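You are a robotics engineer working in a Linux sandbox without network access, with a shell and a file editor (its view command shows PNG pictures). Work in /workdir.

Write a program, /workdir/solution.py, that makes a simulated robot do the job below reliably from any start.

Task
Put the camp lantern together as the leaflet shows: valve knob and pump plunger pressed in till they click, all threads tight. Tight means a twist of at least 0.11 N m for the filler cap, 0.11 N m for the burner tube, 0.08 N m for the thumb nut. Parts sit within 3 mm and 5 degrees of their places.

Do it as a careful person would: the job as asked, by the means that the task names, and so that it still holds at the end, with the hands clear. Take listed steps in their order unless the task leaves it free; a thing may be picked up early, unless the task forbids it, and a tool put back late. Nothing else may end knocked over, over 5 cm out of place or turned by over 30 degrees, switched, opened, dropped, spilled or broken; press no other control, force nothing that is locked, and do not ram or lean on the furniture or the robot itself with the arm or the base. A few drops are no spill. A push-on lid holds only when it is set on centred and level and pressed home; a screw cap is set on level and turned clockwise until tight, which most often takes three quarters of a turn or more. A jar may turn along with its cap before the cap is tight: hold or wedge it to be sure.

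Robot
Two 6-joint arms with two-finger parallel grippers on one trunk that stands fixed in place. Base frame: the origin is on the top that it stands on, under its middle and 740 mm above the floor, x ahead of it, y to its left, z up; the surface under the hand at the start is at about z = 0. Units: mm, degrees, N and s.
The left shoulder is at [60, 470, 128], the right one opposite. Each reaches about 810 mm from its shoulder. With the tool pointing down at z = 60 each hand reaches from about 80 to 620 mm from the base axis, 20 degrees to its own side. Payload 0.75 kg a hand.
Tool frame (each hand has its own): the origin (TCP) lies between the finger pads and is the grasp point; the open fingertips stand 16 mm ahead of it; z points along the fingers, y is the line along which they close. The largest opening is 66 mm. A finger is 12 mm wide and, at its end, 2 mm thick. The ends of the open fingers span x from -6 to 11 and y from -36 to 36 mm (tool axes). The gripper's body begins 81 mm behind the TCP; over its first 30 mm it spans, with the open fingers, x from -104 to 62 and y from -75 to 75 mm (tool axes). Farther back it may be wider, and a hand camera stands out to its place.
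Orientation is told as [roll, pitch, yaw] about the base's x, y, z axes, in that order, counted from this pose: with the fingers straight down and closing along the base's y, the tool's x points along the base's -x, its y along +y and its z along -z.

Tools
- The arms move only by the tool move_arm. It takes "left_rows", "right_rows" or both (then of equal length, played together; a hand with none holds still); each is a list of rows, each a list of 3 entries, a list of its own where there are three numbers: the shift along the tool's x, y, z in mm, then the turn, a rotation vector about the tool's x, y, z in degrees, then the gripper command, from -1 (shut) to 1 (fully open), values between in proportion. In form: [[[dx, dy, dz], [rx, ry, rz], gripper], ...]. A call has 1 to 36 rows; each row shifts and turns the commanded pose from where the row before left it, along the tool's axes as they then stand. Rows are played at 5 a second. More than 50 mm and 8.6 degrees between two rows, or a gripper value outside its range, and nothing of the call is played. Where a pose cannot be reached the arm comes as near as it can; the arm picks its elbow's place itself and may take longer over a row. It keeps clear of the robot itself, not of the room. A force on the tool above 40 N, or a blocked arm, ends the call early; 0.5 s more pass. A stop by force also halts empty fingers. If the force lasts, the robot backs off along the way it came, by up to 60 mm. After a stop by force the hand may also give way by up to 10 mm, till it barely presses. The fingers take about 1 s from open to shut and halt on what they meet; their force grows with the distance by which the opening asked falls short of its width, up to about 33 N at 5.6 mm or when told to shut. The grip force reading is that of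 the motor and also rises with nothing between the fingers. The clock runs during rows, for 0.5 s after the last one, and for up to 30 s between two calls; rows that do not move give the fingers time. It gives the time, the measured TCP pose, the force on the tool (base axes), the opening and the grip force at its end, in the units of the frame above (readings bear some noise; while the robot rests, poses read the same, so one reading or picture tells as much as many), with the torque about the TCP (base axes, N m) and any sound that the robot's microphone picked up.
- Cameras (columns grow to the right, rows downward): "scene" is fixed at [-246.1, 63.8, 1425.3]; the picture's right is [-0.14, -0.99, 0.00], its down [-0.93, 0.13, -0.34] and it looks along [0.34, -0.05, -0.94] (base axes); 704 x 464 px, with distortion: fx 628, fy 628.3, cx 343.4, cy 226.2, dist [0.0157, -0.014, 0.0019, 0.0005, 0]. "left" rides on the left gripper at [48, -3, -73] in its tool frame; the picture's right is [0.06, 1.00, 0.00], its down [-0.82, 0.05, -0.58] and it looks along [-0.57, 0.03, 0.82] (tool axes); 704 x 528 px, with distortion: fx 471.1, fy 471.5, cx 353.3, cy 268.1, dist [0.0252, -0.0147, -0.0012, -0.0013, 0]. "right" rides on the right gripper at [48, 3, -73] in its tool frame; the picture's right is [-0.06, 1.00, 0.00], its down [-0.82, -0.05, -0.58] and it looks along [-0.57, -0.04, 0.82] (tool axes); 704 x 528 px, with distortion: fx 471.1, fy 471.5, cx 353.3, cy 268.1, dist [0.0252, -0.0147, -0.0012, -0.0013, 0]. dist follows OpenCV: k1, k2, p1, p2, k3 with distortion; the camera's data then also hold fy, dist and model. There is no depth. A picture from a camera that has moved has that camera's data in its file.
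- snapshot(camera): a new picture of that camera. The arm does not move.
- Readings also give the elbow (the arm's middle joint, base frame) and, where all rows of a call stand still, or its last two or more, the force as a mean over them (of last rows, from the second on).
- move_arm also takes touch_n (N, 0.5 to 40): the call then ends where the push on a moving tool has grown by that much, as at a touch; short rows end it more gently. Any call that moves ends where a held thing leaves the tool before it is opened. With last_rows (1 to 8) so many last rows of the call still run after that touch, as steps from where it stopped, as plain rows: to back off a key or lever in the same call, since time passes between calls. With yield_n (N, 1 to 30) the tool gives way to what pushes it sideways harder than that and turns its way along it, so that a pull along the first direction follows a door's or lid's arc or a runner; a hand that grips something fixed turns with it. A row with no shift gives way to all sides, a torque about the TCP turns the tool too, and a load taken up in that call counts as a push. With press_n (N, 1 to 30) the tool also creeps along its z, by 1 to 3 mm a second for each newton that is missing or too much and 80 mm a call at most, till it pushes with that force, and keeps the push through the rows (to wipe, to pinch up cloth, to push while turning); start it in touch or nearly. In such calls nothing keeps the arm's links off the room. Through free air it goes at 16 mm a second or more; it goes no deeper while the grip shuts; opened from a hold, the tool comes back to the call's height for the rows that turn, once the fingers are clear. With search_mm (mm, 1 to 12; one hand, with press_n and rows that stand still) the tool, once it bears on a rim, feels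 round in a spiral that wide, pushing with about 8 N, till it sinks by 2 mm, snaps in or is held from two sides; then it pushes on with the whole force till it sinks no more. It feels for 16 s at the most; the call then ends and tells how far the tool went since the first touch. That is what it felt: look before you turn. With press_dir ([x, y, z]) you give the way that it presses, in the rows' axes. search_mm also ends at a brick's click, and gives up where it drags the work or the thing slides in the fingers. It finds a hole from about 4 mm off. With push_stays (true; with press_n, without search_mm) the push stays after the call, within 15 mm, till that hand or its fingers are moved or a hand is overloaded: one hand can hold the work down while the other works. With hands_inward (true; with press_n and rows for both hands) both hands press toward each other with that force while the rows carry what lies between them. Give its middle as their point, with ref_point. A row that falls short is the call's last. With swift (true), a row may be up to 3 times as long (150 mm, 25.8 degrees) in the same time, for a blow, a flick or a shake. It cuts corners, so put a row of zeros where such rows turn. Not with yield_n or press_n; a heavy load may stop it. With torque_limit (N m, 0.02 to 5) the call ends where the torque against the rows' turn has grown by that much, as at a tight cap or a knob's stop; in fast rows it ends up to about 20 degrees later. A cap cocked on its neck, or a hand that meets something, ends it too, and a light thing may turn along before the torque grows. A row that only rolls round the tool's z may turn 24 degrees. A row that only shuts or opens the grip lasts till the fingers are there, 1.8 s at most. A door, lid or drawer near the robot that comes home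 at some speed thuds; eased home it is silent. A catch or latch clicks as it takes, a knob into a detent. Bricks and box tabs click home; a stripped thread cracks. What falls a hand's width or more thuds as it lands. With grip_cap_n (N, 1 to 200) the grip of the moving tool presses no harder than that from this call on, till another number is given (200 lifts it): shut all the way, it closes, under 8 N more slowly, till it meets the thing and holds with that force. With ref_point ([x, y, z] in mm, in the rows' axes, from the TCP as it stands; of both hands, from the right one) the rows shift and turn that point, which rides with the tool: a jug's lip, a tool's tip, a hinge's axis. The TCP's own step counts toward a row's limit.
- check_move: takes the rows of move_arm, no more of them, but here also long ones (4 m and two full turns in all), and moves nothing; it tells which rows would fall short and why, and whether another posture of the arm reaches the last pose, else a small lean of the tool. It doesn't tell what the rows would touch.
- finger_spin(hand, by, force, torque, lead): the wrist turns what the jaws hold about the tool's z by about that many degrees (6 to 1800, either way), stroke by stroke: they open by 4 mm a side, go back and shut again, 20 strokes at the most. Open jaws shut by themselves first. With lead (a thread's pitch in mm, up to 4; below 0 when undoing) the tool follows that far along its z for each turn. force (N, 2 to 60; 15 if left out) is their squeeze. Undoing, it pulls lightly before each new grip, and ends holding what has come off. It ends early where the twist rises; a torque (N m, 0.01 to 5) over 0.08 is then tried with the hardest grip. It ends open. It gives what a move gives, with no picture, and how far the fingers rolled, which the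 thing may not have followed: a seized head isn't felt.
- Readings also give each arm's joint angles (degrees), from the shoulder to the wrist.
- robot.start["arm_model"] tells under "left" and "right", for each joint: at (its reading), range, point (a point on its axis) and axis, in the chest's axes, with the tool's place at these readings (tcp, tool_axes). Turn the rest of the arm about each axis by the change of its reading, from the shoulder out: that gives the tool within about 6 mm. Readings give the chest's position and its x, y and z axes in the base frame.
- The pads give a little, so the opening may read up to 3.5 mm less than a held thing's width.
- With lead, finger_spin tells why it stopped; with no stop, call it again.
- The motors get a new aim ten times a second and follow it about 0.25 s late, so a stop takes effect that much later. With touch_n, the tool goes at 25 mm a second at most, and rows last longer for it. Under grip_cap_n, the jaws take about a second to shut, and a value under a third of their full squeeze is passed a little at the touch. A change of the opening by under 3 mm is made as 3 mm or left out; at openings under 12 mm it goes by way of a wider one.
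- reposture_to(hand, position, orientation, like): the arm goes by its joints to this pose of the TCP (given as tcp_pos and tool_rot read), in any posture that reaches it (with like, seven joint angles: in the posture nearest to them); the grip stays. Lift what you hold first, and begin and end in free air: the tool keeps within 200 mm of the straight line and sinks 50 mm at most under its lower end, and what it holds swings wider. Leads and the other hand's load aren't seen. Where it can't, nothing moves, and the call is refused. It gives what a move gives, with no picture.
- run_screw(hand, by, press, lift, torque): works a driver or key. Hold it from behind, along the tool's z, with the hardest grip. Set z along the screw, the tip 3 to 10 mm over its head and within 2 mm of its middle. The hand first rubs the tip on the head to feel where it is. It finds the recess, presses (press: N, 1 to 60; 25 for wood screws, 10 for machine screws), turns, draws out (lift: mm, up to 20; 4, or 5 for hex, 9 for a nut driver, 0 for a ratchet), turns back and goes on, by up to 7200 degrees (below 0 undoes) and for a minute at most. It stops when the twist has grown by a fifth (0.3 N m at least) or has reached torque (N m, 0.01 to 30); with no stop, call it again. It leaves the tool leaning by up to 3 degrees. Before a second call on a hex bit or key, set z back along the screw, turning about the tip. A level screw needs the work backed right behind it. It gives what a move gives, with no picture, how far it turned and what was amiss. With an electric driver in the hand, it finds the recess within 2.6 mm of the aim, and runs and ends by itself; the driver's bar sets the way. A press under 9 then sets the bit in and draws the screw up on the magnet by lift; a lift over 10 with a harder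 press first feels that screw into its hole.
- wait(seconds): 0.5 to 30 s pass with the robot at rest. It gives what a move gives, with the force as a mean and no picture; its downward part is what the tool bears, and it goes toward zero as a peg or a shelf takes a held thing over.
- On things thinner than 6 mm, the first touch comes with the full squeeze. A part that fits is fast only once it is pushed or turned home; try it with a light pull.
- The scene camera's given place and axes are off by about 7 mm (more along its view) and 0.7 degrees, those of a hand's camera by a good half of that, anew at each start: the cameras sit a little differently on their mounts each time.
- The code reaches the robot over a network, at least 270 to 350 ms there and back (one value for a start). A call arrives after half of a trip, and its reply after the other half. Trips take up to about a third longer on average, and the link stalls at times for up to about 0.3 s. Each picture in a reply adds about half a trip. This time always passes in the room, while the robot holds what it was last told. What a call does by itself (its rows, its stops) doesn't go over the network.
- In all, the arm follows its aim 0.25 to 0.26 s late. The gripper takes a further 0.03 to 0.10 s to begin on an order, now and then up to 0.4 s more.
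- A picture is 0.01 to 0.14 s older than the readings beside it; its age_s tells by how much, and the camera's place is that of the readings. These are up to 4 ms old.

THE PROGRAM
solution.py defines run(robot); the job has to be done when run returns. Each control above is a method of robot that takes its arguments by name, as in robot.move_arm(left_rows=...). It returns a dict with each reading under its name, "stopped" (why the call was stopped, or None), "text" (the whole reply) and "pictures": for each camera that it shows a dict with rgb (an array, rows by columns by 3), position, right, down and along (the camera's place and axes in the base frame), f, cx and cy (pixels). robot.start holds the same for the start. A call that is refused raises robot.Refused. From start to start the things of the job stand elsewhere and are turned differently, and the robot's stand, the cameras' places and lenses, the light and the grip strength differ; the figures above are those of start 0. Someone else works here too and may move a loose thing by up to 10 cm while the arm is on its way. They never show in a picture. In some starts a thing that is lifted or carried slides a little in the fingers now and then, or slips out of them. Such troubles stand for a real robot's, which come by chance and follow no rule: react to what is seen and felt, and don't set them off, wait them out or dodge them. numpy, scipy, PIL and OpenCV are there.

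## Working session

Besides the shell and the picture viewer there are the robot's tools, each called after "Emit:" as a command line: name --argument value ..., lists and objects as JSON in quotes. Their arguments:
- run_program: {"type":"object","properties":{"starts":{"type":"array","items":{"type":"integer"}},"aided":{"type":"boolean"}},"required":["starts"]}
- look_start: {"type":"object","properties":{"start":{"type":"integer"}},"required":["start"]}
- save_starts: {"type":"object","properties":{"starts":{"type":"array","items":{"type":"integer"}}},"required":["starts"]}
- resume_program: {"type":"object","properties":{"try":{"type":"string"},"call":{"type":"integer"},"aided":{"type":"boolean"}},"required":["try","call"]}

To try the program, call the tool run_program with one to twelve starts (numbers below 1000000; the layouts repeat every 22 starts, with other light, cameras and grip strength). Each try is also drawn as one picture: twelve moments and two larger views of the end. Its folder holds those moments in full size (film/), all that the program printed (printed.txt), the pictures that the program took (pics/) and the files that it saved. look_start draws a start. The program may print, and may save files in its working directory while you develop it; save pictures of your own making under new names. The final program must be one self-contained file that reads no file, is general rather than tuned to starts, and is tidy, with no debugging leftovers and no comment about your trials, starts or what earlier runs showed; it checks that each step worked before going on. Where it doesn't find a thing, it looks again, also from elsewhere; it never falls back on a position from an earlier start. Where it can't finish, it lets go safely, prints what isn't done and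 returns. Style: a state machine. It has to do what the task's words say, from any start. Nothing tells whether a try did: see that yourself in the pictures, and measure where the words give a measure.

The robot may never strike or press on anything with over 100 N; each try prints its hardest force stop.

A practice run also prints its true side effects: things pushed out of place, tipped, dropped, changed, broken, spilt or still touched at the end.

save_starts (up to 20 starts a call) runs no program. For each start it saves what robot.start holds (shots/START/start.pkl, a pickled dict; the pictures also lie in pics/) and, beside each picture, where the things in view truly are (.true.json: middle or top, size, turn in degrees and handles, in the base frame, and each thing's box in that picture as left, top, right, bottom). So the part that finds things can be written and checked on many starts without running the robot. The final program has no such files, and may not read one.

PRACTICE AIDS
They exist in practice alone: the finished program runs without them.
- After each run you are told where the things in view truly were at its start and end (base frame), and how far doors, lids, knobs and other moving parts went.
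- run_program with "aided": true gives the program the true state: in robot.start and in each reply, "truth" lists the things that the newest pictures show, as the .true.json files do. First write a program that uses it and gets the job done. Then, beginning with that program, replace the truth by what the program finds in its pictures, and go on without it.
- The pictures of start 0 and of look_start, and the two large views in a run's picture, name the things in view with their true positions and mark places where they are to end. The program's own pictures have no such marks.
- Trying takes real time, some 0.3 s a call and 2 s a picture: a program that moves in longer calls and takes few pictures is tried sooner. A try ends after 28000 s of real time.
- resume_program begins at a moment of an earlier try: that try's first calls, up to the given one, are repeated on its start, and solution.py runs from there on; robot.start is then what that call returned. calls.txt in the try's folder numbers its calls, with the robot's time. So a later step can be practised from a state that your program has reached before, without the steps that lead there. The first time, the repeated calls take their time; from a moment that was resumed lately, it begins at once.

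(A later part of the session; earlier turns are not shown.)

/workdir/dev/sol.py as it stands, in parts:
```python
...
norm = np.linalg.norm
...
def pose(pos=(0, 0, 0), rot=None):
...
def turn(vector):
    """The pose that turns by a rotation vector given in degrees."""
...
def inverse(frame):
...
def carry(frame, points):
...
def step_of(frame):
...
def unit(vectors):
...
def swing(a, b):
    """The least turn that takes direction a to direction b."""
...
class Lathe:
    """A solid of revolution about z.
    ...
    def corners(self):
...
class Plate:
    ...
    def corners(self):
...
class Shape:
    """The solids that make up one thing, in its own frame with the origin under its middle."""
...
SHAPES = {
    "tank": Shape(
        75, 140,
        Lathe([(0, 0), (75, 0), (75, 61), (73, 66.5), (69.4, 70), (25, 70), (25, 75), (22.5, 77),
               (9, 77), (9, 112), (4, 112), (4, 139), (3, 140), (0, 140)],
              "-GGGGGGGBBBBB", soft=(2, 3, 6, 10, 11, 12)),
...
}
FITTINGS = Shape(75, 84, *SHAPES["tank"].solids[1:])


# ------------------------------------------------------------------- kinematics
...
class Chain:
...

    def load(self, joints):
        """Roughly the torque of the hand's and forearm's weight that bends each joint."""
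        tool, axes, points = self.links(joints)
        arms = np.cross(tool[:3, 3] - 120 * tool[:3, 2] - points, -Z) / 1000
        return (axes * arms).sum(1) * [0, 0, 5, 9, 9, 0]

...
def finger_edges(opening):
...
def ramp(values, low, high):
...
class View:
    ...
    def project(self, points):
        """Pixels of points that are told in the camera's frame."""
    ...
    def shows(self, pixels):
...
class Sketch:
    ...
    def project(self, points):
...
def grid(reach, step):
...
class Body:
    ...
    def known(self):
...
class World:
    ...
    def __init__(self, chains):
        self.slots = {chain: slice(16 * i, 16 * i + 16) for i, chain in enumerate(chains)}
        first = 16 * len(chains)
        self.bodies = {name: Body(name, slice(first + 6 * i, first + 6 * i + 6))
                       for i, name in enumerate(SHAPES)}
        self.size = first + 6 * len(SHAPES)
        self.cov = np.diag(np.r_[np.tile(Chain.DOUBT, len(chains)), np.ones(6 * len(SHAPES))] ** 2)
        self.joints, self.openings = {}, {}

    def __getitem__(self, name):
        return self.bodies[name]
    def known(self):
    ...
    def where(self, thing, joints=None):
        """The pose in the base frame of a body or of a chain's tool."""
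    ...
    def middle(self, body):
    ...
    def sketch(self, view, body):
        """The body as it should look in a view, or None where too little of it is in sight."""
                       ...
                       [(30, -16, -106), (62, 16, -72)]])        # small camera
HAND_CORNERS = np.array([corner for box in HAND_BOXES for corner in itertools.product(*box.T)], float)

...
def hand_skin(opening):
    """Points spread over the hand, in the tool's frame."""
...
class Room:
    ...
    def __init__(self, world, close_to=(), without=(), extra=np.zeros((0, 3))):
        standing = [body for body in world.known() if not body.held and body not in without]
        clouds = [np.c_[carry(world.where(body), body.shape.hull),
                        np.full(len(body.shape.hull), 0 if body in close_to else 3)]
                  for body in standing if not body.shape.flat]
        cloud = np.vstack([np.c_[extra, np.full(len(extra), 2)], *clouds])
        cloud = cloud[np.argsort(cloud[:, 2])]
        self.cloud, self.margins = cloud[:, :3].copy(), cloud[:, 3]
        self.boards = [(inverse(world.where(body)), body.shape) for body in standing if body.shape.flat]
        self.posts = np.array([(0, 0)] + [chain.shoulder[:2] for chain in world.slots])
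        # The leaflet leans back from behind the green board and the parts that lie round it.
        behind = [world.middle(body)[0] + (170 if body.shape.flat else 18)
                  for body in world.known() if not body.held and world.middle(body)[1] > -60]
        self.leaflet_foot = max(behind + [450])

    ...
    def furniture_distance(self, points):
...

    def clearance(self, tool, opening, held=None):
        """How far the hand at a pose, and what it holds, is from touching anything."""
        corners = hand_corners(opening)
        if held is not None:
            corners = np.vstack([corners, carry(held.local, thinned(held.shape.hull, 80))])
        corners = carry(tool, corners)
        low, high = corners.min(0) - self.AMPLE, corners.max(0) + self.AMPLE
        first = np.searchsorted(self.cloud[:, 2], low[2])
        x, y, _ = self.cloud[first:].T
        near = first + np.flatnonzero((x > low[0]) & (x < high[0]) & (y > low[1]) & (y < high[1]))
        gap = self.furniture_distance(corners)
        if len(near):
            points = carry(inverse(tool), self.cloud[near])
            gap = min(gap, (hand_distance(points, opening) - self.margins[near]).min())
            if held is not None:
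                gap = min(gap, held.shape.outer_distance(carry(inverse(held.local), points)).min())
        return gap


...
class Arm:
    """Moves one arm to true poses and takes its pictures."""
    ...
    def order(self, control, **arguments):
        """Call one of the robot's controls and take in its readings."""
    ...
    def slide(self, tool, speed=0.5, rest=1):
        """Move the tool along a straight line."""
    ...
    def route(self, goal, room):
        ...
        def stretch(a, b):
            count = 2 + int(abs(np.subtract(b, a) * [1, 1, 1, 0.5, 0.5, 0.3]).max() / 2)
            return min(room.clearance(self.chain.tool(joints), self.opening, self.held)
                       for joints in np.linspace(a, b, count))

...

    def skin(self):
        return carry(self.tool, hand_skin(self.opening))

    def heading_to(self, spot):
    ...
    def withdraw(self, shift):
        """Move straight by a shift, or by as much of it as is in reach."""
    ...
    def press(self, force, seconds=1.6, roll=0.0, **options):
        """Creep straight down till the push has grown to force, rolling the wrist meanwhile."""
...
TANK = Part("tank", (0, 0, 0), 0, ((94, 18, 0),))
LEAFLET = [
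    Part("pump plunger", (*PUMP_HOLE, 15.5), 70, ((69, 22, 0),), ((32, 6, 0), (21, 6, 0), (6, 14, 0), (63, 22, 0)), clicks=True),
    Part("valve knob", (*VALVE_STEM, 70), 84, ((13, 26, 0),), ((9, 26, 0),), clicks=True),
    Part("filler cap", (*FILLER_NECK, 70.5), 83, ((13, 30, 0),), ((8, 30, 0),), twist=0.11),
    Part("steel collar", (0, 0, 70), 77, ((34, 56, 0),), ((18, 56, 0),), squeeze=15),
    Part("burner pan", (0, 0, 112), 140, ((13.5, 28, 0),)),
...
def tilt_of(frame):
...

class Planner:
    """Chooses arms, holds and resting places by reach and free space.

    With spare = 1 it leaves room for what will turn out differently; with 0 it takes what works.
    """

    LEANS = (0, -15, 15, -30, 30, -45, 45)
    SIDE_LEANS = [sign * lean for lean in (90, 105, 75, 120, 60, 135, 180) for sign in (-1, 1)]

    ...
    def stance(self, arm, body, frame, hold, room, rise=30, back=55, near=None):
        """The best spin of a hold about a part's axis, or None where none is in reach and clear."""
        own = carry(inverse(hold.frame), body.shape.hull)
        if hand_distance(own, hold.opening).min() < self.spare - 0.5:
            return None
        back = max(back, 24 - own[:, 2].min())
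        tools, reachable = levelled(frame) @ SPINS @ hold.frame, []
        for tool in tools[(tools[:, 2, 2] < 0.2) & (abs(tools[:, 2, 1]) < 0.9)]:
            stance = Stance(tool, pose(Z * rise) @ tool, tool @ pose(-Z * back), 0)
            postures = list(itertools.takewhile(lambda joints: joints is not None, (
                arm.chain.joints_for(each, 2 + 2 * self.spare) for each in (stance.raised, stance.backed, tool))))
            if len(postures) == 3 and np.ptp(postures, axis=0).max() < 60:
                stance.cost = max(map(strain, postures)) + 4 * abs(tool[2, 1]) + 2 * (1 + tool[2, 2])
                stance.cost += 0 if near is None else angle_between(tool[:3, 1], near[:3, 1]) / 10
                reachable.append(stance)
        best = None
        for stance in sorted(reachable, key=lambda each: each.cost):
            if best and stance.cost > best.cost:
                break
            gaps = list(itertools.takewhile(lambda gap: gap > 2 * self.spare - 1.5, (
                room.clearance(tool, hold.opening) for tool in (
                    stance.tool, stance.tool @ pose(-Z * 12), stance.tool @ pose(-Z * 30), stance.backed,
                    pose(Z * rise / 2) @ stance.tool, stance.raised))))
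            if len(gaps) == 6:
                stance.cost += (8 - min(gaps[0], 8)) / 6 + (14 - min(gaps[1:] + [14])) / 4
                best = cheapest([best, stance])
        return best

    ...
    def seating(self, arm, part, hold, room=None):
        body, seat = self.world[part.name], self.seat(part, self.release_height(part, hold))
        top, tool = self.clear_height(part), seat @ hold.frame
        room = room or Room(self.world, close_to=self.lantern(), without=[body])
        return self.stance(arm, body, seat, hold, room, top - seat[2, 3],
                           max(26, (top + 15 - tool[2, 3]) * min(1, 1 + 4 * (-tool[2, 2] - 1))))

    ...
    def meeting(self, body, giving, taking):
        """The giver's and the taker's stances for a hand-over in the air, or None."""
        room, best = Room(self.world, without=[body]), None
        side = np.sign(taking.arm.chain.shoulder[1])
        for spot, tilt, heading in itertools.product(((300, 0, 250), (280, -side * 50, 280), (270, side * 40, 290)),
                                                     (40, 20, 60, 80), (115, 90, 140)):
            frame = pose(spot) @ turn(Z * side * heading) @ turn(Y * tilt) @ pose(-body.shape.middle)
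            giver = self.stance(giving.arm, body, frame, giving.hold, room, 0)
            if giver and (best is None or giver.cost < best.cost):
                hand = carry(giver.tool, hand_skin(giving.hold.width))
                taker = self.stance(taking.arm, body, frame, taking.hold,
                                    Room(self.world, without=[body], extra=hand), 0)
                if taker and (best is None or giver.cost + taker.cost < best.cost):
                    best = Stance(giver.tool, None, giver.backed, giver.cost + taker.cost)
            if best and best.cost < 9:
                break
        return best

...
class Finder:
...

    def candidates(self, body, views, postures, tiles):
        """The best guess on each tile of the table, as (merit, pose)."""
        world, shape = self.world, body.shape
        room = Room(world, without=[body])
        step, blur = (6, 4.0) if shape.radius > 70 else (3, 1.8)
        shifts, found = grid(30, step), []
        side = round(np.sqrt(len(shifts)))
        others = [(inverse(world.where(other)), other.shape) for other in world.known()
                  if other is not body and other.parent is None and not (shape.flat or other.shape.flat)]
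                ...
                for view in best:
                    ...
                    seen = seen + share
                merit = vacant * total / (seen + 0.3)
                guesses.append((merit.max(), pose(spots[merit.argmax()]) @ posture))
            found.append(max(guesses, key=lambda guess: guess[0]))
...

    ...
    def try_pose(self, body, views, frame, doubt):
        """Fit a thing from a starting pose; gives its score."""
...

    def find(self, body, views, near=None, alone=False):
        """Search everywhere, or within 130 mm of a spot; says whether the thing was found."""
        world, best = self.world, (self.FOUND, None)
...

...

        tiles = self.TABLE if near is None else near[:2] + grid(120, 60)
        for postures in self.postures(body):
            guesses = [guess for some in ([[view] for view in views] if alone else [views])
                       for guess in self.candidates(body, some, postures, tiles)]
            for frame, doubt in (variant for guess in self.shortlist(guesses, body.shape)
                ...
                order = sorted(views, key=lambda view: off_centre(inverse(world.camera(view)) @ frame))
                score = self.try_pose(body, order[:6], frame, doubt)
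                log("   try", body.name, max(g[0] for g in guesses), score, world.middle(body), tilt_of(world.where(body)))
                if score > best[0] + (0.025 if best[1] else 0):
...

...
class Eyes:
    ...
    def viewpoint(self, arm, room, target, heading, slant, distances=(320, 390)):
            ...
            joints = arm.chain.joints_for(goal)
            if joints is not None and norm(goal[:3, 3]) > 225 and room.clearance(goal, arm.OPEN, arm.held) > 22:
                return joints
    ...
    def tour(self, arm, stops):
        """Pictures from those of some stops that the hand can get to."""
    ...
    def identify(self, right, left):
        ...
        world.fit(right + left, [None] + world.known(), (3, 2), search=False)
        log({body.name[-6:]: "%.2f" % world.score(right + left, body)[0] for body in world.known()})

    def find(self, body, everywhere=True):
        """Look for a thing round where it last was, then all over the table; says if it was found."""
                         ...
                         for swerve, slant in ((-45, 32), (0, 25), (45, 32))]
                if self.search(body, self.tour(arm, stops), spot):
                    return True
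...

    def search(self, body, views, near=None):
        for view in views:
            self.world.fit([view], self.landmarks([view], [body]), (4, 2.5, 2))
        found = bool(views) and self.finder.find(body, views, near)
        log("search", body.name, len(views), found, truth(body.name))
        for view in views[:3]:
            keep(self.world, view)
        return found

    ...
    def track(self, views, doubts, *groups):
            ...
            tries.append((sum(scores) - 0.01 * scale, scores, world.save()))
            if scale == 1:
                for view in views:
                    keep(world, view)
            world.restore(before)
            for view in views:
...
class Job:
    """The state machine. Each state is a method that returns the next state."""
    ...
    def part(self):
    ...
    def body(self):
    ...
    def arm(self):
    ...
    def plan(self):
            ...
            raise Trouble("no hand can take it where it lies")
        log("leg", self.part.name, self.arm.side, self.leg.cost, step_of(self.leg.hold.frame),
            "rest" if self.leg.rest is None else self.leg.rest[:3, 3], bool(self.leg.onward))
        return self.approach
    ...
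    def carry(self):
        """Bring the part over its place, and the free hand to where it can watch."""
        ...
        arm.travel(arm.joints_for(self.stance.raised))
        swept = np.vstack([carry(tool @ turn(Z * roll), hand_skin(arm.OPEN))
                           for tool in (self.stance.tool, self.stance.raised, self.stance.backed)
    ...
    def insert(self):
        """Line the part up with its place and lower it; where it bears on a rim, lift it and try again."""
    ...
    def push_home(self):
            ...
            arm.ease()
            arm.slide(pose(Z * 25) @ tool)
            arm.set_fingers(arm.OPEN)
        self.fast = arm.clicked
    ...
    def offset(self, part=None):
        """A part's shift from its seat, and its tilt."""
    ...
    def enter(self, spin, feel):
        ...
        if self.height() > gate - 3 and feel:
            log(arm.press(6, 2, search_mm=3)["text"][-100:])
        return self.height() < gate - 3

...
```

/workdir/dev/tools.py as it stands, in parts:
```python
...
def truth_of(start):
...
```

```bash
cd /workdir; cat dev/harness.py dev/build.sh dev/lg.sh dev/cl.py dev/tools.py dev/cfg.py; cat solution.py; ls dev runs
```

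```text
"""Development wrapper: logging, checkpoints."""
import sys,os,pickle,time,traceback,json,gzip; sys.path.insert(0,'/workdir/dev')
import numpy as np, cv2, sol, tools
from sol import *
CFG={}; exec(open('/workdir/dev/cfg.py').read(),CFG)
class Spy:
    def __init__(s,r): s.r=r; s.start=r.start; s.Refused=r.Refused; s.n=0; s.truth={}; s.clock=0; s.logf=open('calls.log','w'); s.take(r.start)
    def take(s,rep):
        for t in rep.get('truth') or []: s.truth[tools.TN.get(t['name'],t['name'])]=t
        s.clock=rep.get('clock',s.clock)
    def __getattr__(s,k):
        def f(**a):
            s.n+=1; rep=getattr(s.r,k)(**a); s.take(rep)
            s.logf.write('%d %s %s\n   %s\n'%(s.n,k,{x:(len(y) if 'rows' in x else y) for x,y in a.items()},rep.get('text','').replace('\n',' | ') if k!='snapshot' else '')); s.logf.flush()
            if 'heard' in rep.get('text',''): log('   sound',re.findall(r"heard: (.*)",rep['text']))
            return rep
        return f
SPY=None; LOGF=None
def fmt(x):
    if isinstance(x,(float,np.floating)): return '%.2f'%x
    if isinstance(x,np.ndarray): return '['+' '.join('%.1f'%v for v in x.ravel())+']'
    if isinstance(x,(list,tuple)): return '('+' '.join(map(fmt,x))+')'
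    return str(x).replace('\n',' | ')
def log(*a):
    LOGF.write('%4d %5.0fs '%(SPY.n,SPY.clock)+' '.join(map(fmt,a))+'\n'); LOGF.flush()
def keep(w,v):
    if CFG.get('overlay',1): cv2.imwrite('o%04d%s.jpg'%(v.n,v.chain.side[0]),tools.overlay(w,v),[1,80])
def truth(n):
    t=SPY.truth.get(n)
    return t and '%s z%s y%s t%s'%(t['centre'][:2],t['foot_top_z'],t['yaw'],t.get('tilt',0))
sol.truth=truth; sol.log=log; sol.keep=keep
STATES='survey plan approach pick deliver hand_over unload set_down carry insert leave push_home tighten snug unscrew check recover give_up inspect finish'.split()
def run(robot):
    global SPY,LOGF
    SPY=Spy(robot); LOGF=open('log.txt','w'); t0=time.time()
    look=Arm.look
    def look2(self): v=look(self); v.n=SPY.n; return v
    Arm.look=look2
    if CFG.get('resume'):
        job,name,SPY.n=tools.load_ck('/workdir/runs/%s/ck%04d.pkl'%CFG['resume'])
        for a in job.arms: a.robot=SPY
    else: job,name=Job(SPY),'survey'
    def wrap(n):
        f=getattr(Job,n)
        def g(self):
            if n not in('survey','snug','finish'): tools.save_ck(self,n,SPY.n,'ck%04d.pkl'%SPY.n)
            if n in('plan',) and self.todo and self.todo[0].name==CFG.get('stop'): return None
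            if n in CFG.get('hook',{}) and CFG['hook'][n](self,sol)=='stop': return None
            log('==',n,self.todo[0].name if self.todo else '','%.0fs'%(time.time()-t0))
            try: return f(self)
            except Trouble as e: log('!! TROUBLE',e); raise
        setattr(Job,n,g)
    for n in STATES:
        if hasattr(Job,n): wrap(n)
    try: job.run(getattr(job,name))
    except Exception: log(traceback.format_exc()); print(traceback.format_exc()[-400:])
    print('calls',SPY.n,'real %.0f'%(time.time()-t0),'left',[p.name for p in job.todo][:1])
#!/bin/bash
cd /workdir; cat src/*.py > dev/sol.py
#!/bin/bash
# usage: lg.sh run-glob [grep -v pattern] [width]
cd /workdir; d=$(ls -d runs/${1}* | tail -1); grep -Ev "${2:- track | try | aligned | gripped | stroke |== (approach|pick|leave|check|tighten|snug|deliver|carry|insert|set_down)}" $d/log.txt | sed -E 's/^ *//; s/ +/ /g' | cut -c1-${3:-150}
import sys,re,glob
f=glob.glob('/workdir/runs/%s*/calls.log'%sys.argv[1])[0]; L=open(f).read().split('\n')
a,b=(int(sys.argv[2]),int(sys.argv[3])) if len(sys.argv)>2 else (0,1e9)
for h,t in zip(L[::2],L[1::2]):
    n=int(h.split()[0]); F=[x.strip() for x in t.split(' | ')]
    ex=[x for x in F if x and not re.match(r'clock|left_|right_|chest|(left|right) joints allow',x)]
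    if not a<=n<=b or (len(sys.argv)<3 and not ex): continue
    side='left' if 'left' in h else 'right'; g=lambda k:next((x.split(': ')[1].replace(', ',' ') for x in F if x.startswith(side+k)),'')
    h=re.sub(r"'press_dir': \[.*?\]|'grip_cap_n': 200|move_arm|['{},]",'',h)
    print(h,g('_tcp_pos'),g('_joint'),g('_mean') or g('_contact'),g('_ft'),g('_gripper_w'),ex or '')
import sys,json,glob,pickle,time; sys.path.insert(0,'/workdir/dev')
from sol import *
np.set_printoptions(precision=2,suppress=True,linewidth=200)
TN={'lantern tank':'tank','green parts board':'green board','blue parts board':'blue board'}
def truth_of(start):
    T={}
    for c in ['scene','left','right']:
        for t in json.load(open(f'/workdir/shots/{start%22}/pics/000_{c}.true.json'))['things']: T[TN.get(t['name'],t['name'])]=t
    return T
def tpose(n,t,az=0):
    sh=SHAPES[n]; c=np.array(t['centre'],float); yaw=t['yaw']+(90 if 'board' in n else 0)
    if 'board' in n: return pose([c[0],c[1],0])@turn(Z*yaw)
    if not t.get('tilt'): return pose([c[0],c[1],t['foot_top_z'][0]])@turn(Z*yaw)
    return pose(c)@turn(Z*az)@turn(Y*t['tilt'])@pose(-sh.middle)
def loadpic(f):
    d=json.load(open(f[:-3]+'json')); d['rgb']=cv2.imread(f)[:,:,::-1].copy(); return d
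def overlay(w,v,bodies=None,scale=1,rot=True):
    im=cv2.resize((255*(v.image.clip(0,255)/255)**.75).astype(np.uint8)[:,:,::-1],None,fx=scale,fy=scale,interpolation=cv2.INTER_CUBIC).copy()
    P=[v.project(carry(inverse(v.chain.mount),finger_edges(v.opening)[0]))]
    for b in bodies or w.known():
        s=w.sketch(v,b)
        if s: P.append(s.pixels[v.shows(s.pixels)])
    for x in np.vstack(P):
        x=(x+.5)*scale-.5
        if abs(x).max()<3000: cv2.circle(im,(int(x[0]*8+.5),int(x[1]*8+.5)),6,(255,0,255),-1,cv2.LINE_AA,3)
    return cv2.rotate(im,cv2.ROTATE_180) if rot else im
def sheet(ims,nc,f='/workdir/dev/a.png',sc=1):
    ims=[cv2.resize(i,None,fx=sc,fy=sc,interpolation=cv2.INTER_AREA) for i in ims]
    while len(ims)%nc: ims.append(ims[0]*0)
    cv2.imwrite(f,np.vstack([np.hstack(ims[i:i+nc]) for i in range(0,len(ims),nc)]))
def loadset(st):
    S=pickle.load(open(f'/workdir/shots/{st}/start.pkl','rb'))
    ch={s:Chain(S,s) for s in('left','right')}; w=World(list(ch.values()))
    el,er,loc,sl=pickle.load(open(f'/workdir/dev/w{st}.pkl','rb')); ch['left'].errors=el; ch['right'].errors=er
    w.cov[:32,:32]=np.eye(32)*1e-6
    V={}
    for s,c in ch.items():
        V[s]=[View(loadpic(f),c,{},{c:66.}) for f in sorted(glob.glob(f'/workdir/runs/007_start{st}/pics/*_{s}.png'))[1:]]
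        for v,x in zip(V[s],sl[s]): v.slip=x
    for n,l in loc.items(): w.put(w[n],l,[.1,.1,.05,.02,.02,.1])
    return w,ch,V
def crop(w,v,b,size=300,draw=True,pad=1.25):
    sa=w.seen_at(v,b); m=carry(sa,b.shape.middle); c=v.project(m); r=b.shape.bound*pad*v.focal[0]/m[2]
    k=size/(2*r); M=np.array([[k,0,size/2-k*c[0]],[0,k,size/2-k*c[1]]])
    im=cv2.warpAffine((255*(v.image.clip(0,255)/255)**.7).astype(np.uint8)[:,:,::-1].copy(),M,(size,size),flags=cv2.INTER_CUBIC)
    if draw:
        s=Sketch(v,b.shape,sa,w.screens(v,b.shape,sa,b),spacing=8/k)
        for x in s.pixels@M[:,:2].T+M[:,2]:
            if abs(x).max()<3000: cv2.circle(im,(int(x[0]*8+.5),int(x[1]*8+.5)),6,(255,0,255),-1,cv2.LINE_AA,3)
    return cv2.rotate(im,cv2.ROTATE_180)
class FakeRobot:
    def __init__(s,st): s.start=pickle.load(open(f'/workdir/shots/{st}/start.pkl','rb'))
def board_floor(T,p):
    for n,h in(('green board',(110,110)),('blue board',(145,150))):
        if n in T and abs(p[0]-T[n]['centre'][0])<h[0] and abs(p[1]-T[n]['centre'][1])<h[1]: return 6
    return 0
def guess_pose(n,t,T):
    if n=='pump plunger': return tpose(n,t,t['yaw']+180)
    if t.get('tilt',0)>60: return tpose(n,dict(t,centre=[*t['centre'][:2],17]),(t['yaw']+180)%180-90)
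    if t.get('tilt'):
        g=np.array(T['green board']['centre'][:2]); d=np.array(t['centre'][:2])-g; k=abs(d).argmax()
        return tpose(n,t,(0 if d[0]>0 else 180) if k==0 else (90 if d[1]>0 else -90))
    return tpose(n,t)
def true_world(st):
    r=FakeRobot(st); T=truth_of(st)
    ch=[Chain(r.start,s) for s in('right','left')]; w=World(ch); arms=[Arm(r,w,c) for c in ch]
    for n,t in T.items():
        if n in SHAPES: w.put(w[n],guess_pose(n,t,T),[1]*6)
    w.put(w['plunger stand'],w.where(w['green board'])@pose([65,0,6]),[1]*6)
    return w,arms,T
import os
class _P(pickle.Pickler):
    def persistent_id(s,o):
        if isinstance(o,Shape): return ('shape',[n for n,x in SHAPES.items() if x is o][0])
        if isinstance(o,Part): return ('part',o.name)
        if type(o).__name__ in('Spy','FakeRobot'): return ('robot',0)
        if isinstance(o,itertools.cycle): return ('cycle',0)
class _U(pickle.Unpickler):
    def persistent_load(s,p):
        return SHAPES[p[1]] if p[0]=='shape' else {q.name:q for q in [TANK]+LEAFLET}[p[1]] if p[0]=='part' else itertools.cycle([(0,0),(12,5),(-12,0)]) if p[0]=='cycle' else None
def save_ck(job,name,n,f):
    if not os.path.exists(f): _P(open(f,'wb')).dump((job,name,n))
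def load_ck(f): return _U(open(f,'rb')).load()
def ck(run,n):
    import sol
    sol.log=lambda *a:print(*a); sol.keep=lambda *a:None; sol.truth=lambda n:''
    return load_ck(glob.glob('/workdir/runs/%s/ck%04d.pkl'%(run,n))[0])[0]
def plot(panels,f='/workdir/dev/a.png',W=1000,H=170):
    ims=[]
    for name,series in panels:
        im=np.full((H,W,3),255,np.uint8); lo=min(np.min(s) for s in series); hi=max(np.max(s) for s in series)+1e-6
        for s,c in zip(series,[(255,0,0),(0,0,255),(0,150,0),(0,0,0),(200,0,200)]):
            p=np.c_[np.linspace(50,W-10,len(s)),H-8-(np.array(s)-lo)/(hi-lo)*(H-16)].round().astype(np.int32)
            cv2.polylines(im,[p],False,c,1,cv2.LINE_AA); [cv2.circle(im,tuple(x.tolist()),2,c,-1) for x in p]
        for t,y in(('%.2f'%hi,14),(name,H//2),('%.2f'%lo,H-6)): cv2.putText(im,t,(0,y),0,.42,(0,0,0))
        im[-1]=128; ims.append(im)
    cv2.imwrite(f,np.vstack(ims))

import sys; sys.path.insert(0,'/workdir/dev')
from harness import run
dev:
__pycache__
a.jpg
a.png
all.pkl
b.png
base.py
build.sh
cal1.py
cal2.py
cal3.py
cal_0_left.pkl
cal_0_right.pkl
cal_15_left.pkl
cal_15_right.pkl
cal_5_left.pkl
cal_5_right.pkl
cfg.py
cl.py
e1.py
e2.py
e3.py
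e4.py
e5.py
evid.py
evid2.py
fing.py
fing2.py
fing3.py
fric.py
geo.json
grid.py
harness.py
kin.py
kin0.py
lg.sh
m0.png
m1.png
m2.png
m3.png
mont.py
prof.py
sol.py
t1.py
t10.py
t11.py
t12.py
t13.py
t2.py
t3.py
t4.py
t5.py
t6.py
t7.py
t8.py
t9.py
tab.py
tools.py
vis0.py
vis1.py
w0.pkl
w15.pkl
w5.pkl
z.py

runs:
003_start1
004_start5
005_start5
006_start5
007_start0
007_start15
007_start5
008_start5
009_start5
010_start5
011_start5
012_start5
013_start5
014_start5
015_start5
016_start5
017_start5
018_start5
019_start5
020_start5
021_start17
021_start20
021_start21
021_start3
021_start4
021_start8
022_start15
022_start8
```

```bash
cd /workdir; python3 - <<'E'
import re,collections,json,numpy as np,sys
for r in ('022_start8','022_start15'):
    L=[l for l in open(f'runs/{r}/log.txt') if ' == ' in l]
    P=[(int(l.split()[0]),float(l.split()[1][:-1]),l.split()[3],float(l.split()[-1][:-1])) for l in L]
    D=collections.defaultdict(lambda:np.zeros(3))
    for a,b in zip(P,P[1:]): D[a[2]]+=[b[0]-a[0],b[1]-a[1],b[3]-a[3]]
    print(r,{k:v.astype(int).tolist() for k,v in D.items()})
sys.path.insert(0,'dev')
from tools import *
R=collections.defaultdict(list)
for s in range(22):
    T=truth_of(s)
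    for n,t in T.items(): R[n].append(t['centre'][:2])
for n,v in R.items(): v=np.array(v); print(n,len(v),v.min(0),v.max(0))
E
ls runs/022_start8 | grep -v '^o\|^ck' ; du -sh runs; df -h /workdir | tail -1; nproc; free -g
```

```text
022_start8 {'survey': [36, 60, 97], 'plan': [10, 20, 37], 'approach': [56, 206, 180], 'pick': [191, 303, 318], 'deliver': [23, 10, 46], 'set_down': [65, 114, 139], 'hand_over': [32, 69, 94], 'carry': [23, 105, 121], 'insert': [128, 180, 314], 'leave': [43, 70, 73], 'push_home': [25, 55, 64], 'check': [22, 0, 41], 'tighten': [119, 252, 404], 'snug': [35, 48, 68], 'recover': [10, 19, 17], 'inspect': [6, 18, 16]}
022_start15 {'survey': [36, 60, 104], 'plan': [46, 92, 129], 'approach': [56, 218, 189], 'pick': [114, 198, 201], 'deliver': [19, 9, 36], 'hand_over': [37, 71, 101], 'carry': [24, 111, 129], 'insert': [165, 246, 428], 'leave': [46, 82, 88], 'push_home': [23, 51, 60], 'check': [23, 0, 46], 'recover': [6, 15, 14], 'set_down': [28, 56, 60], 'tighten': [113, 242, 390], 'snug': [45, 60, 105], 'inspect': [6, 16, 15]}
tank 22 [ 234. -106.] [401.   7.]
steel collar 22 [355. 145.] [467. 353.]
burner pan 22 [ 226. -472.] [ 309. -334.]
mesh mantle 22 [220. -16.] [509. 247.]
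lantern globe 22 [ 304. -350.] [ 464. -198.]
globe guard 22 [ 385. -472.] [ 461. -359.]
lantern hood 22 [ 175. -295.] [ 293. -186.]
filler cap 21 [167.  95.] [353. 243.]
valve knob 21 [169. 100.] [352. 238.]
pump plunger 22 [240. -44.] [473. 257.]
burner tube 22 [360.  80.] [410. 180.]
thumb nut 22 [201.  50.] [468. 235.]
green board 22 [295. 150.] [345. 250.]
lantern leaflet 22 [575.  90.] [632. 315.]
blue board 22 [ 310. -375.] [ 370. -261.]
teal t-shirt 22 [ 569. -313.] [ 619. -213.]
calls.log
calls.txt
film
film.png
log.txt
pics
printed.txt
solution.py
864M	runs
/dev/vda        252G  2.4G   79G   3% /
2
               total        used        free      shared  buff/cache   available
Mem:               3           0           3           0           0           3
Swap:              0           0           0
```

```bash
cd /workdir; grep -E "aligned|lowered|nudged|inserted|== insert|TROUBLE|sank|felt" runs/022_start15/log.txt | sed -E 's/^ *//; s/ +/ /g; s/[0-9]+s //' | cut -c1-110 | awk '/== insert/{printf "\n%s:", $4" "$5; next}{printf " %s%s%s%s%s%s", substr($2,1,1),$3," "$4," "$5," "$6,""}' | cut -c1-900
```

```text
pump plunger: a[0.7 0.3 58.4 0.2] l[-0.1 -0.2 44.5 0.2] i[0.3 -0.0 0.8 0.2]
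valve knob: a[-0.7 -0.4 16.9 0.5] l[0.0 -0.6 13.5 0.1] n[0.2 -0.6 13.5 0.5] n[0.2 -0.4 17.1 0.6] n[0.0 -0.6 17.1 0.6] a[-0.3 -0.2 18.4 0.1] l[0.5 -0.2 13.3 0.7] n[0.5 -0.3 13.2 0.8] n[0.6 -0.3 13.2 0.8] n[0.3 -0.3 14.8 0.8] a[-0.0 -0.5 18.5 1.7] l[0.2 -0.1 12.7 1.2] n[0.7 -0.2 12.6 0.7] n[-0.6 -0.9 16.2 0.4] n[0.1 -0.6 16.2 0.3] ait sank and bears i[0.7 0.3 1.8 0.7] !TROUBLE the left arm
filler cap: a[-0.1 -0.5 16.2 0.7] l[0.6 -0.5 4.1 0.7] i[0.6 -0.5 4.1 0.8]
steel collar: a[-0.3 -0.6 73.7 0.3] a[-0.1 0.4 10.3 0.7] l[0.3 -0.2 -0.3 0.6] i[0.4 -0.4 -0.4 0.5]
burner pan: a[0.0 -0.3 31.8 1.0] l[-0.2 -0.8 18.3 0.8] i[-0.5 -0.7 0.7 0.4]
burner tube: a[0.1 0.4 16.0 0.2] l[0.6 -0.3 4.2 0.1] i[1.0 0.3 4.3 0.7] !TROUBLE the hand has !TROUBLE no hand can
mesh mantle: a[-0.6 1.0 116.7 0.4] a[-0.2 0.2 70.9 0.6] l[-0.5 -0.9 56.4 0.5] i[-0.8 -1.8 0.2 0.2]
lantern globe: a[1.1 0.2 148.8 0.5] a[0.0 0.5 8.6 1.0] l[0.3 2.6 1.6 0.8] i[0.3 2.6 1.6 0.8]
globe guard: a[0.4 -1.3 145.8 1.3] a[0.5 -0.5 22.0 0.7] !TROUBLE it does not
globe guard: a[1.2 0.2 144.4 0.4] a[-1.7 -1.3 25.3 0.6] a[1.1 -1.9 24.7 1.0] a[0.5 -0.2 25.0 0.6]
lantern hood: a[-0.3 0.6 43.8 0.3] l[-0.2 0.8 23.8 1.0] i[-0.1 -0.1 0.1 0.1]
thumb nut: a[0.2 -0.2 19.3 0.2] l[0.5 -0.1 8.3 0.9] i[0.5 -0.1 8.3 2.4]
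```

```bash
cd /workdir; cp -r src dev/src_022; python3 - <<'E'
import re
def sub(f,a,b,n=1):
    s=open('src/'+f).read(); assert s.count(a)>=1,(f,a); assert n==0 or s.count(a)==n,(f,a,s.count(a)); open('src/'+f,'w').write(s.replace(a,b))
# forearm
sub('30_chain.py','''    def load(self, joints):''','''    def forearm(self, tool):
        """The elbow and the wrist at a tool pose."""
        wrist = tool[:3, 3] - tool[:3, 2] * self.hand
        line, span = unit(wrist - self.shoulder), norm(wrist - self.shoulder)
        out = min((self.upper ** 2 + span ** 2 - self.fore ** 2) / (2 * span), self.upper)
        up = unit(Z - line * line[2]) * np.sqrt(self.upper ** 2 - out ** 2)
        return self.shoulder + line * out + up, wrist

    def load(self, joints):''')
sub('60_room.py','''HAND_CORNERS = np''','''FOREARM_RADIUS = 42.0
HAND_CORNERS = np''')
sub('60_room.py','''        cloud = np.vstack([np.c_[extra, np.full(len(extra), 2)], *clouds])''','''        extra = np.vstack([extra, world.pegs])
        cloud = np.vstack([np.c_[extra, np.full(len(extra), 2)], *clouds])''')
sub('60_room.py','''    def clearance(self, tool, opening, held=None):
        """How far the hand at a pose, and what it holds, is from touching anything."""''','''    def forearm_distance(self, elbow, wrist):
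        lowest = min(elbow[2], wrist[2]) - FOREARM_RADIUS - self.AMPLE
        points, bone = self.cloud[np.searchsorted(self.heights, lowest):] - elbow, wrist - elbow
        shares = np.clip(points @ bone / (bone @ bone), 0, 1)
        return norm(points - shares[:, None] * bone, axis=1).min(initial=np.inf) - FOREARM_RADIUS

    def clearance(self, chain, tool, opening, held=None):
        """How far an arm with its hand at a pose, and what it holds, is from touching anything."""''')
sub('60_room.py','''        self.cloud, self.margins = cloud[:, :3].copy(), cloud[:, 3]''','''        self.cloud, self.heights, self.margins = cloud[:, :3].copy(), cloud[:, 2].copy(), cloud[:, 3]''')
sub('60_room.py','''np.searchsorted(self.cloud[:, 2], low[2])''','''np.searchsorted(self.heights, low[2])''')
sub('60_room.py','''        gap = self.furniture_distance(corners)
''','''        gap = min(self.furniture_distance(corners), self.forearm_distance(*chain.forearm(tool)))
''')
sub('70_arm.py','room.clearance(self.chain.tool(joints)','room.clearance(self.chain, self.chain.tool(joints)')
sub('70_arm.py','''    def skin(self):
        return carry(self.tool, hand_skin(self.opening))
''','''    def skin(self, tool=None, opening=None):
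        """Points spread over the hand and the forearm, as they are or at another pose."""
        tool = self.tool if tool is None else tool
        elbow, wrist = self.chain.forearm(tool)
        sleeve = [(FOREARM_RADIUS * np.cos(angle), FOREARM_RADIUS * np.sin(angle), along_it)
                  for angle in circle(FOREARM_RADIUS, 30) for along_it in np.linspace(0, self.chain.fore, 11)]
        return np.vstack([carry(tool, hand_skin(self.opening if opening is None else opening)),
                          carry(pose(elbow) @ swing(Z, wrist - elbow), sleeve)])
''')
sub('80_plan.py','room.clearance(tool, hold.opening)','room.clearance(arm.chain, tool, hold.opening)')
sub('80_plan.py','hand = carry(giver.tool, hand_skin(giving.hold.width))','hand = giving.arm.skin(giver.tool, giving.hold.width)')
sub('80_plan.py','''                           max(26, (top''','''                           max(55 if part.clicks else 26, (top''')
sub('85_eyes.py','room.clearance(goal, arm.OPEN, arm.held)','room.clearance(arm.chain, goal, arm.OPEN, arm.held)')
sub('90_job.py','''np.vstack([carry(tool @ turn(Z * roll), hand_skin(arm.OPEN))''','''np.vstack([arm.skin(tool @ turn(Z * roll), arm.OPEN)''')
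sub('90_job.py','''            arm.slide(pose(Z * 25) @ tool)
''','''            arm.withdraw(Z * (tool[2, 3] + 20 - arm.tool[2, 3]))
''')
# peg
sub('50_world.py','''        self.joints, self.openings = {}, {}
''','''        self.joints, self.openings = {}, {}
        self.pegs = np.zeros((0, 3))        # points on what stays behind when a part is lifted off it
''')
sub('85_eyes.py','''        log({body.name''','''        if world["burner tube"].known and tilt_of(world.where(world["burner tube"])) < 20:
            world.pegs = carry(world.where(world["burner tube"]), TUBE_PEG.corners())
        log({body.name''')
sub('20_shapes.py','''FITTINGS = Shape(75, 84, *SHAPES["tank"].solids[1:])
''','''FITTINGS = Shape(75, 84, *SHAPES["tank"].solids[1:])
TUBE_PEG = Lathe([(0, 0), (4, 0), (4, 7), (4, 14), (0, 14)], "OOOO")
''')
# finder prior
sub('84_find.py','''    def candidates(self, body, views, postures, tiles):''','''    def likelihood(self, body, spots, home):
        """Things stay near where they were, and what lies beyond the blue board is no part."""
        board, near = self.world["blue board"], 1.0
        if home is not None:
            near = 1 - 0.3 * ramp(norm(spots[..., :2] - home[:2], axis=-1), 200, 400)
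        if not board.known or body.shape.flat or body.name == "tank":
            return near
        x, y, _ = self.world.middle(board)
        return near * np.where((spots[..., 1] < y - 165) | ((spots[..., 1] < -130) & (spots[..., 0] > x + 170)), 0.75, 1)

    def home(self, body):
        """Where a thing last was, or else the board on which it should be laid out."""
        board = self.world["blue board" if body.shape.radius > 40 else "green board"]
        if body.known:
            return self.world.middle(body)
        return self.world.middle(board) if board.known and body.shape.radius < 70 else None

    def candidates(self, body, views, postures, tiles, home):''')
sub('84_find.py','''merit = vacant * total / (seen + 0.3)''','''merit = vacant * self.likelihood(body, spots, home) * total / (seen + 0.3)''')
sub('84_find.py','''        tiles = self.TABLE if near is None else near[:2] + grid(120, 60)
''','''        home = self.home(body)
        tiles = self.TABLE if everywhere else self.TABLE[abs(self.TABLE - home[:2]).max(1) < 150]
''')
sub('84_find.py','''self.candidates(body, some, postures, tiles)]''','''self.candidates(body, some, postures, tiles, home)]''')
sub('84_find.py','''                score = self.try_pose(body, order[:6], frame, doubt)
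''','''                score = self.try_pose(body, order[:6], frame, doubt) * self.likelihood(body, frame[:3, 3], home)
''')
sub('84_find.py','''    def find(self, body, views, near=None, alone=False):
        """Search everywhere, or within 130 mm of a spot; says whether the thing was found."""''','''    def find(self, body, views, everywhere=True, alone=False):
        """Search the whole table, or round a thing's last place; says whether it was found."""''')
sub('85_eyes.py','''self.search(body, self.tour(arm, stops), spot)''','''self.search(body, self.tour(arm, stops), everywhere=False)''')
sub('85_eyes.py','''    def search(self, body, views, near=None):''','''    def search(self, body, views, everywhere=True):''')
sub('85_eyes.py','''self.finder.find(body, views, near)''','''self.finder.find(body, views, everywhere)''')
sub('90_job.py','''            log(arm.press(6, 2, search_mm=3)["text"][-100:])''','''            arm.press(6, 2, search_mm=3)
            log("searched", self.offset())''')
sub('85_eyes.py','''        for view in views[:3]:
            keep(self.world, view)
''','''        keep(self.world, views[:3])
''')
sub('85_eyes.py','''            if scale == 1:
                for view in views:
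                    keep(world, view)
''','''            keep(world, views * (scale == 1))
''')
sub('80_plan.py','zzzz' if 0 else 'class Planner:','class Planner:')
sub('90_job.py','''        log("leg", self.part.name, self.arm.side, self.leg.cost, step_of(self.leg.hold.frame),
            "rest" if''','''        log("leg", self.part.name, self.arm.side, self.leg.cost, step_of(self.leg.hold.frame), "rest" if''')
E
cat > dev/inline.py <<'E'


# ---- development logging (not part of the final program)
import os, pickle, time, traceback, resource
TN={'lantern tank':'tank','green parts board':'green board','blue parts board':'blue board'}
class Spy:
    def __init__(s,r): s.r=r; s.start=r.start; s.Refused=r.Refused; s.n=0; s.truth={}; s.clock=0; s.logf=open('calls.log','w'); s.take(r.start)
    def take(s,rep):
        for t in rep.get('truth') or []: s.truth[TN.get(t['name'],t['name'])]=t
        s.clock=rep.get('clock',s.clock)
    def __getattr__(s,k):
        def f(**a):
            s.n+=1; rep=getattr(s.r,k)(**a); s.take(rep); tx=rep.get('text','')
            s.logf.write('%d %s %s\n   %s\n'%(s.n,k,{x:(len(y) if 'rows' in x else y) for x,y in a.items()},tx.replace('\n',' | ') if k!='snapshot' else '')); s.logf.flush()
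            if 'heard' in tx: log('   sound',re.findall(r"heard: (.*)",tx))
            if 'leant' in tx: log('!! LEANT',re.findall(r".*leant.*",tx))
            return rep
        return f
def fmt(x):
    if isinstance(x,(float,np.floating)): return '%.2f'%x
    if isinstance(x,np.ndarray): return '['+' '.join('%.1f'%v for v in x.ravel())+']'
    if isinstance(x,(list,tuple)): return '('+' '.join(map(fmt,x))+')'
    return str(x).replace('\n',' | ')
def log(*a):
    LOGF.write('%4d %5.0fs '%(SPY.n,SPY.clock)+' '.join(map(fmt,a))+'\n'); LOGF.flush()
def overlay(w,v):
    im=(255*(v.image.clip(0,255)/255)**.75).astype(np.uint8)[:,:,::-1].copy()
    P=[v.project(carry(inverse(v.chain.mount),finger_edges(v.opening)[0]))]
    for b in w.known():
        s=w.sketch(v,b)
        if s: P.append(s.pixels[v.shows(s.pixels)])
    for x in np.vstack(P):
        if abs(x).max()<3000: cv2.circle(im,(int(x[0]*8+.5),int(x[1]*8+.5)),6,(255,0,255),-1,cv2.LINE_AA,3)
    return cv2.rotate(im,cv2.ROTATE_180)
def keep(w,vs):
    for v in vs: cv2.imwrite('o%04d%s.jpg'%(v.n,v.chain.side[0]),overlay(w,v),[1,80])
def truth(n):
    t=SPY.truth.get(n)
    return t and '%s z%s y%s t%s'%(t['centre'][:2],t['foot_top_z'],t['yaw'],t.get('tilt',0))
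class _P(pickle.Pickler):
    def persistent_id(s,o):
        if isinstance(o,Shape): return ('shape',[n for n,x in SHAPES.items() if x is o][0])
        if isinstance(o,Part): return ('part',o.name)
        if type(o).__name__ in('Spy','FakeRobot'): return ('robot',0)
        if isinstance(o,itertools.cycle): return ('cycle',0)
        if isinstance(o,type) and globals().get(o.__name__) is o and o.__module__==__name__: return ('class',o.__name__)
class _U(pickle.Unpickler):
    def persistent_load(s,p):
        return globals()[p[1]] if p[0]=='class' else SHAPES[p[1]] if p[0]=='shape' else {q.name:q for q in [TANK]+LEAFLET}[p[1]] if p[0]=='part' else itertools.cycle([(0,0),(12,5),(-12,0)]) if p[0]=='cycle' else None
STATES='survey plan approach pick deliver hand_over unload set_down carry insert leave push_home tighten snug unscrew tap_down check recover give_up inspect finish'.split()
def run(robot):
    global SPY,LOGF
    SPY=Spy(robot); LOGF=open('log.txt','w'); t0=time.time()
    look=Arm.look
    def look2(self): v=look(self); v.n=SPY.n; return v
    Arm.look=look2
    if CFG.get('resume'):
        job,name,SPY.n=_U(open('/workdir/runs/%s/ck%04d.pkl'%CFG['resume'],'rb')).load()
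        for a in job.arms: a.robot=SPY
    else: job,name=Job(SPY),'survey'
    def wrap(n):
        f=getattr(Job,n)
        def g(self):
            if n not in('survey','snug','finish') and not os.path.exists('ck%04d.pkl'%SPY.n): _P(open('ck%04d.pkl'%SPY.n,'wb')).dump((self,n,SPY.n))
            if n=='plan' and self.todo and self.todo[0].name==CFG.get('stop'): return None
            if n in CFG.get('hook',{}) and CFG['hook'][n](self)=='stop': return None
            log('==',n,self.todo[0].name if self.todo else '','%.0fs'%(time.time()-t0))
            try: return f(self)
            except Trouble as e: log('!! TROUBLE',e); raise
        setattr(Job,n,g)
    for n in STATES:
        if hasattr(Job,n): wrap(n)
    try: job.run(getattr(job,name))
    except Exception: log(traceback.format_exc()); print(traceback.format_exc()[-400:])
    u=resource.getrusage(resource.RUSAGE_SELF)
    print('calls',SPY.n,'real %.0f cpu %.0f MB %d'%(time.time()-t0,u.ru_utime,u.ru_maxrss/1e3),'left',[p.name for p in job.todo][:1])
CFG={}
E
cat > dev/build.sh <<'E'
#!/bin/bash
# build.sh: dev build (logging inlined) -> solution.py ; build.sh final: clean build -> solution.py
cd /workdir; cat src/*.py > dev/sol.py
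grep -vE '^\s*(log|keep)\(' dev/sol.py > dev/final.py
if [ "$1" = final ]; then cp dev/final.py solution.py; else cat dev/sol.py dev/inline.py dev/cfg.py > solution.py; fi
python3 -c "import ast;ast.parse(open('solution.py').read());ast.parse(open('dev/final.py').read())"
E
python3 - <<'E'
s=open('/workdir/dev/tools.py').read()
s=s.replace("        return SHAPES[p[1]] if p[0]=='shape'","        return globals()[p[1]] if p[0]=='class' else SHAPES[p[1]] if p[0]=='shape'")
open('/workdir/dev/tools.py','w').write(s)
E
dev/build.sh; grep -n "truth\|log(\|keep(" dev/final.py | head; cat dev/t5.py dev/t10.py
```

```text
524:        logs = np.log(cv2.GaussianBlur(self.image, (0, 0), 1.0) + 8)
526:        grey = (abs(warm - 0.02) < 0.12) & (abs(cool + 0.08) < 0.16) & (light > np.log(95))
537:            "S": plain * ramp(light, np.log(45), np.log(70)),
538:            "D": np.maximum(ramp(light, np.log(110), np.log(80)) * ramp(np.hypot(warm, cool), 0.3, 0.15),
539:                            ramp(light, np.log(50), np.log(35))),
812:        light = np.log(np.max([each.image.mean(2) for each in views], axis=0) + 20).ravel()
from tools import *
LAST=int(sys.argv[1])
for st in map(int,sys.argv[2:]):
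    w,arms,T=true_world(st); P=Planner(w,arms,1); F=Planner(w,arms,0); t0=time.time(); out=[]
    tank=w['tank']; sh=arms[0].chain.shoulder[:2]; r=norm(w.middle(tank)[:2]-sh); leg=P.station()
    if leg: out.append('tank %d->%d %s'%(r,norm(leg.rest[:2,3]-sh),leg.arm.side[0]+'%.0f'%leg.cost)); w.put(tank,leg.rest,[1]*6)
    for i,part in enumerate(LEAFLET[:LAST]):
        b=w[part.name]; o=part.name.split()[1][:4]+':'
        if not b.known: out.append(o+'?'); continue
        for k in range(6):
            leg=P.next_leg(part) or P.clearing(part,LEAFLET[i+1:])
            if not leg: o+='~'; leg=F.next_leg(part) or F.clearing(part,LEAFLET[i+1:])
            if not leg: o+='FAIL'; break
            lean=round(np.arctan2(-leg.hold.frame[0,2],-leg.hold.frame[2,2])/RAD)
            if leg.part is not part: o+='[%s]'%leg.part.name.split()[1]
            o+='%s%s(%.0f)'%(leg.arm.side[0],'%+d'%lean if lean else '',leg.cost)
            if leg.onward: o+='=>'+leg.onward.arm.side[0]+'@%d'%(leg.hold.frame@[0,0,7,1])[2]
            if leg.rest is None: break
            o+='>'; w.put(w[leg.part.name],leg.rest,[1]*6)
        w.put(b,P.seat(part),[1]*6,tank); out.append(o)
    print(st,'%.0fs'%(time.time()-t0),' '.join(out),flush=True)
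from tools import *
import sol
def load_survey(d):
    st=int(d.rstrip('/').split('start')[-1]); r=FakeRobot(st%22)
    r.start=dict(r.start)
    fs=sorted(glob.glob(d+'/pics/*_right.png'))[1:9],sorted(glob.glob(d+'/pics/*_left.png'))[1:10]
    ch=[Chain(r.start,s) for s in('right','left')]; w=World(ch); arms=[Arm(r,w,c) for c in ch]
    V=[[View(loadpic(f),c,{},{c:66.}) for f in ff] for ff,c in zip(fs,ch)]
    T=truth_of(st)
    if st%22==17: T['filler cap']=dict(centre=[224,209,13],tilt=10,yaw=0); T['valve knob']=dict(centre=[263,130,16],tilt=0,yaw=0)
    return w,arms,V,T
def report(w,V,T):
    VV=V[0]+V[1]; out=[]
    D={n:w.middle(w[n])-np.array(T[n]['centre']) for n in SHAPES if n in T and w[n].known}
    m=np.median([d for n,d in D.items()],axis=0)*[1,1,0]
    for n in SHAPES:
        b=w[n]
        if not b.known: out.append(n.split()[-1][:4]+':MISSING'); continue
        sc=w.score(VV,b); o='%s:%.2f'%(n.split()[-1][:4],sc[0])
        if n in D:
            e=D[n]-m
            if 'board' in n: e[2]=0
            if norm(e)>2.5: o+='(OFF %s)'%e.round()
            if abs(tilt_of(w.where(b))-T[n].get('tilt',0))>4 and n!='pump plunger': o+='(TILT %.0f/%.0f)'%(tilt_of(w.where(b)),T[n].get('tilt',0))
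            if n=='tank':
                y=np.arctan2(w.where(b)[1,0],w.where(b)[0,0])/RAD; o+='(yaw %.1f)'%((y-T[n]['yaw']+180)%360-180)
        out.append(o)
    print('shift',m[:2],' '.join(out),flush=True)
if __name__=='__main__':
    verbose='-v' in sys.argv
    def lg(*a):
        if verbose: print('%.0fs'%(time.time()-t0),*[('%.2f'%x if isinstance(x,(float,np.floating)) else x) for x in a],flush=True)
    sol.log=lg; sol.keep=lambda *a:None
    for d in [a for a in sys.argv[1:] if a[0]!='-']:
        d=glob.glob('/workdir/runs/'+d)[0]; t0=time.time()
        w,arms,V,T=load_survey(d); E=Eyes(w,arms); E.identify(*V)
        print(d[-11:],'%.0fs'%(time.time()-t0),end=' '); report(w,V,T)
        pickle.dump((w.save()[0].values().__iter__().__next__(),[c.errors for c in w.slots],{n:b.local for n,b in w.bodies.items()},[v.slip for v in V[0]+V[1]]),open(d+'/id.pkl','wb'))
        sheet([overlay(w,v) for v in V[0]+V[1]],5,d+'/id.jpg',.5)
```

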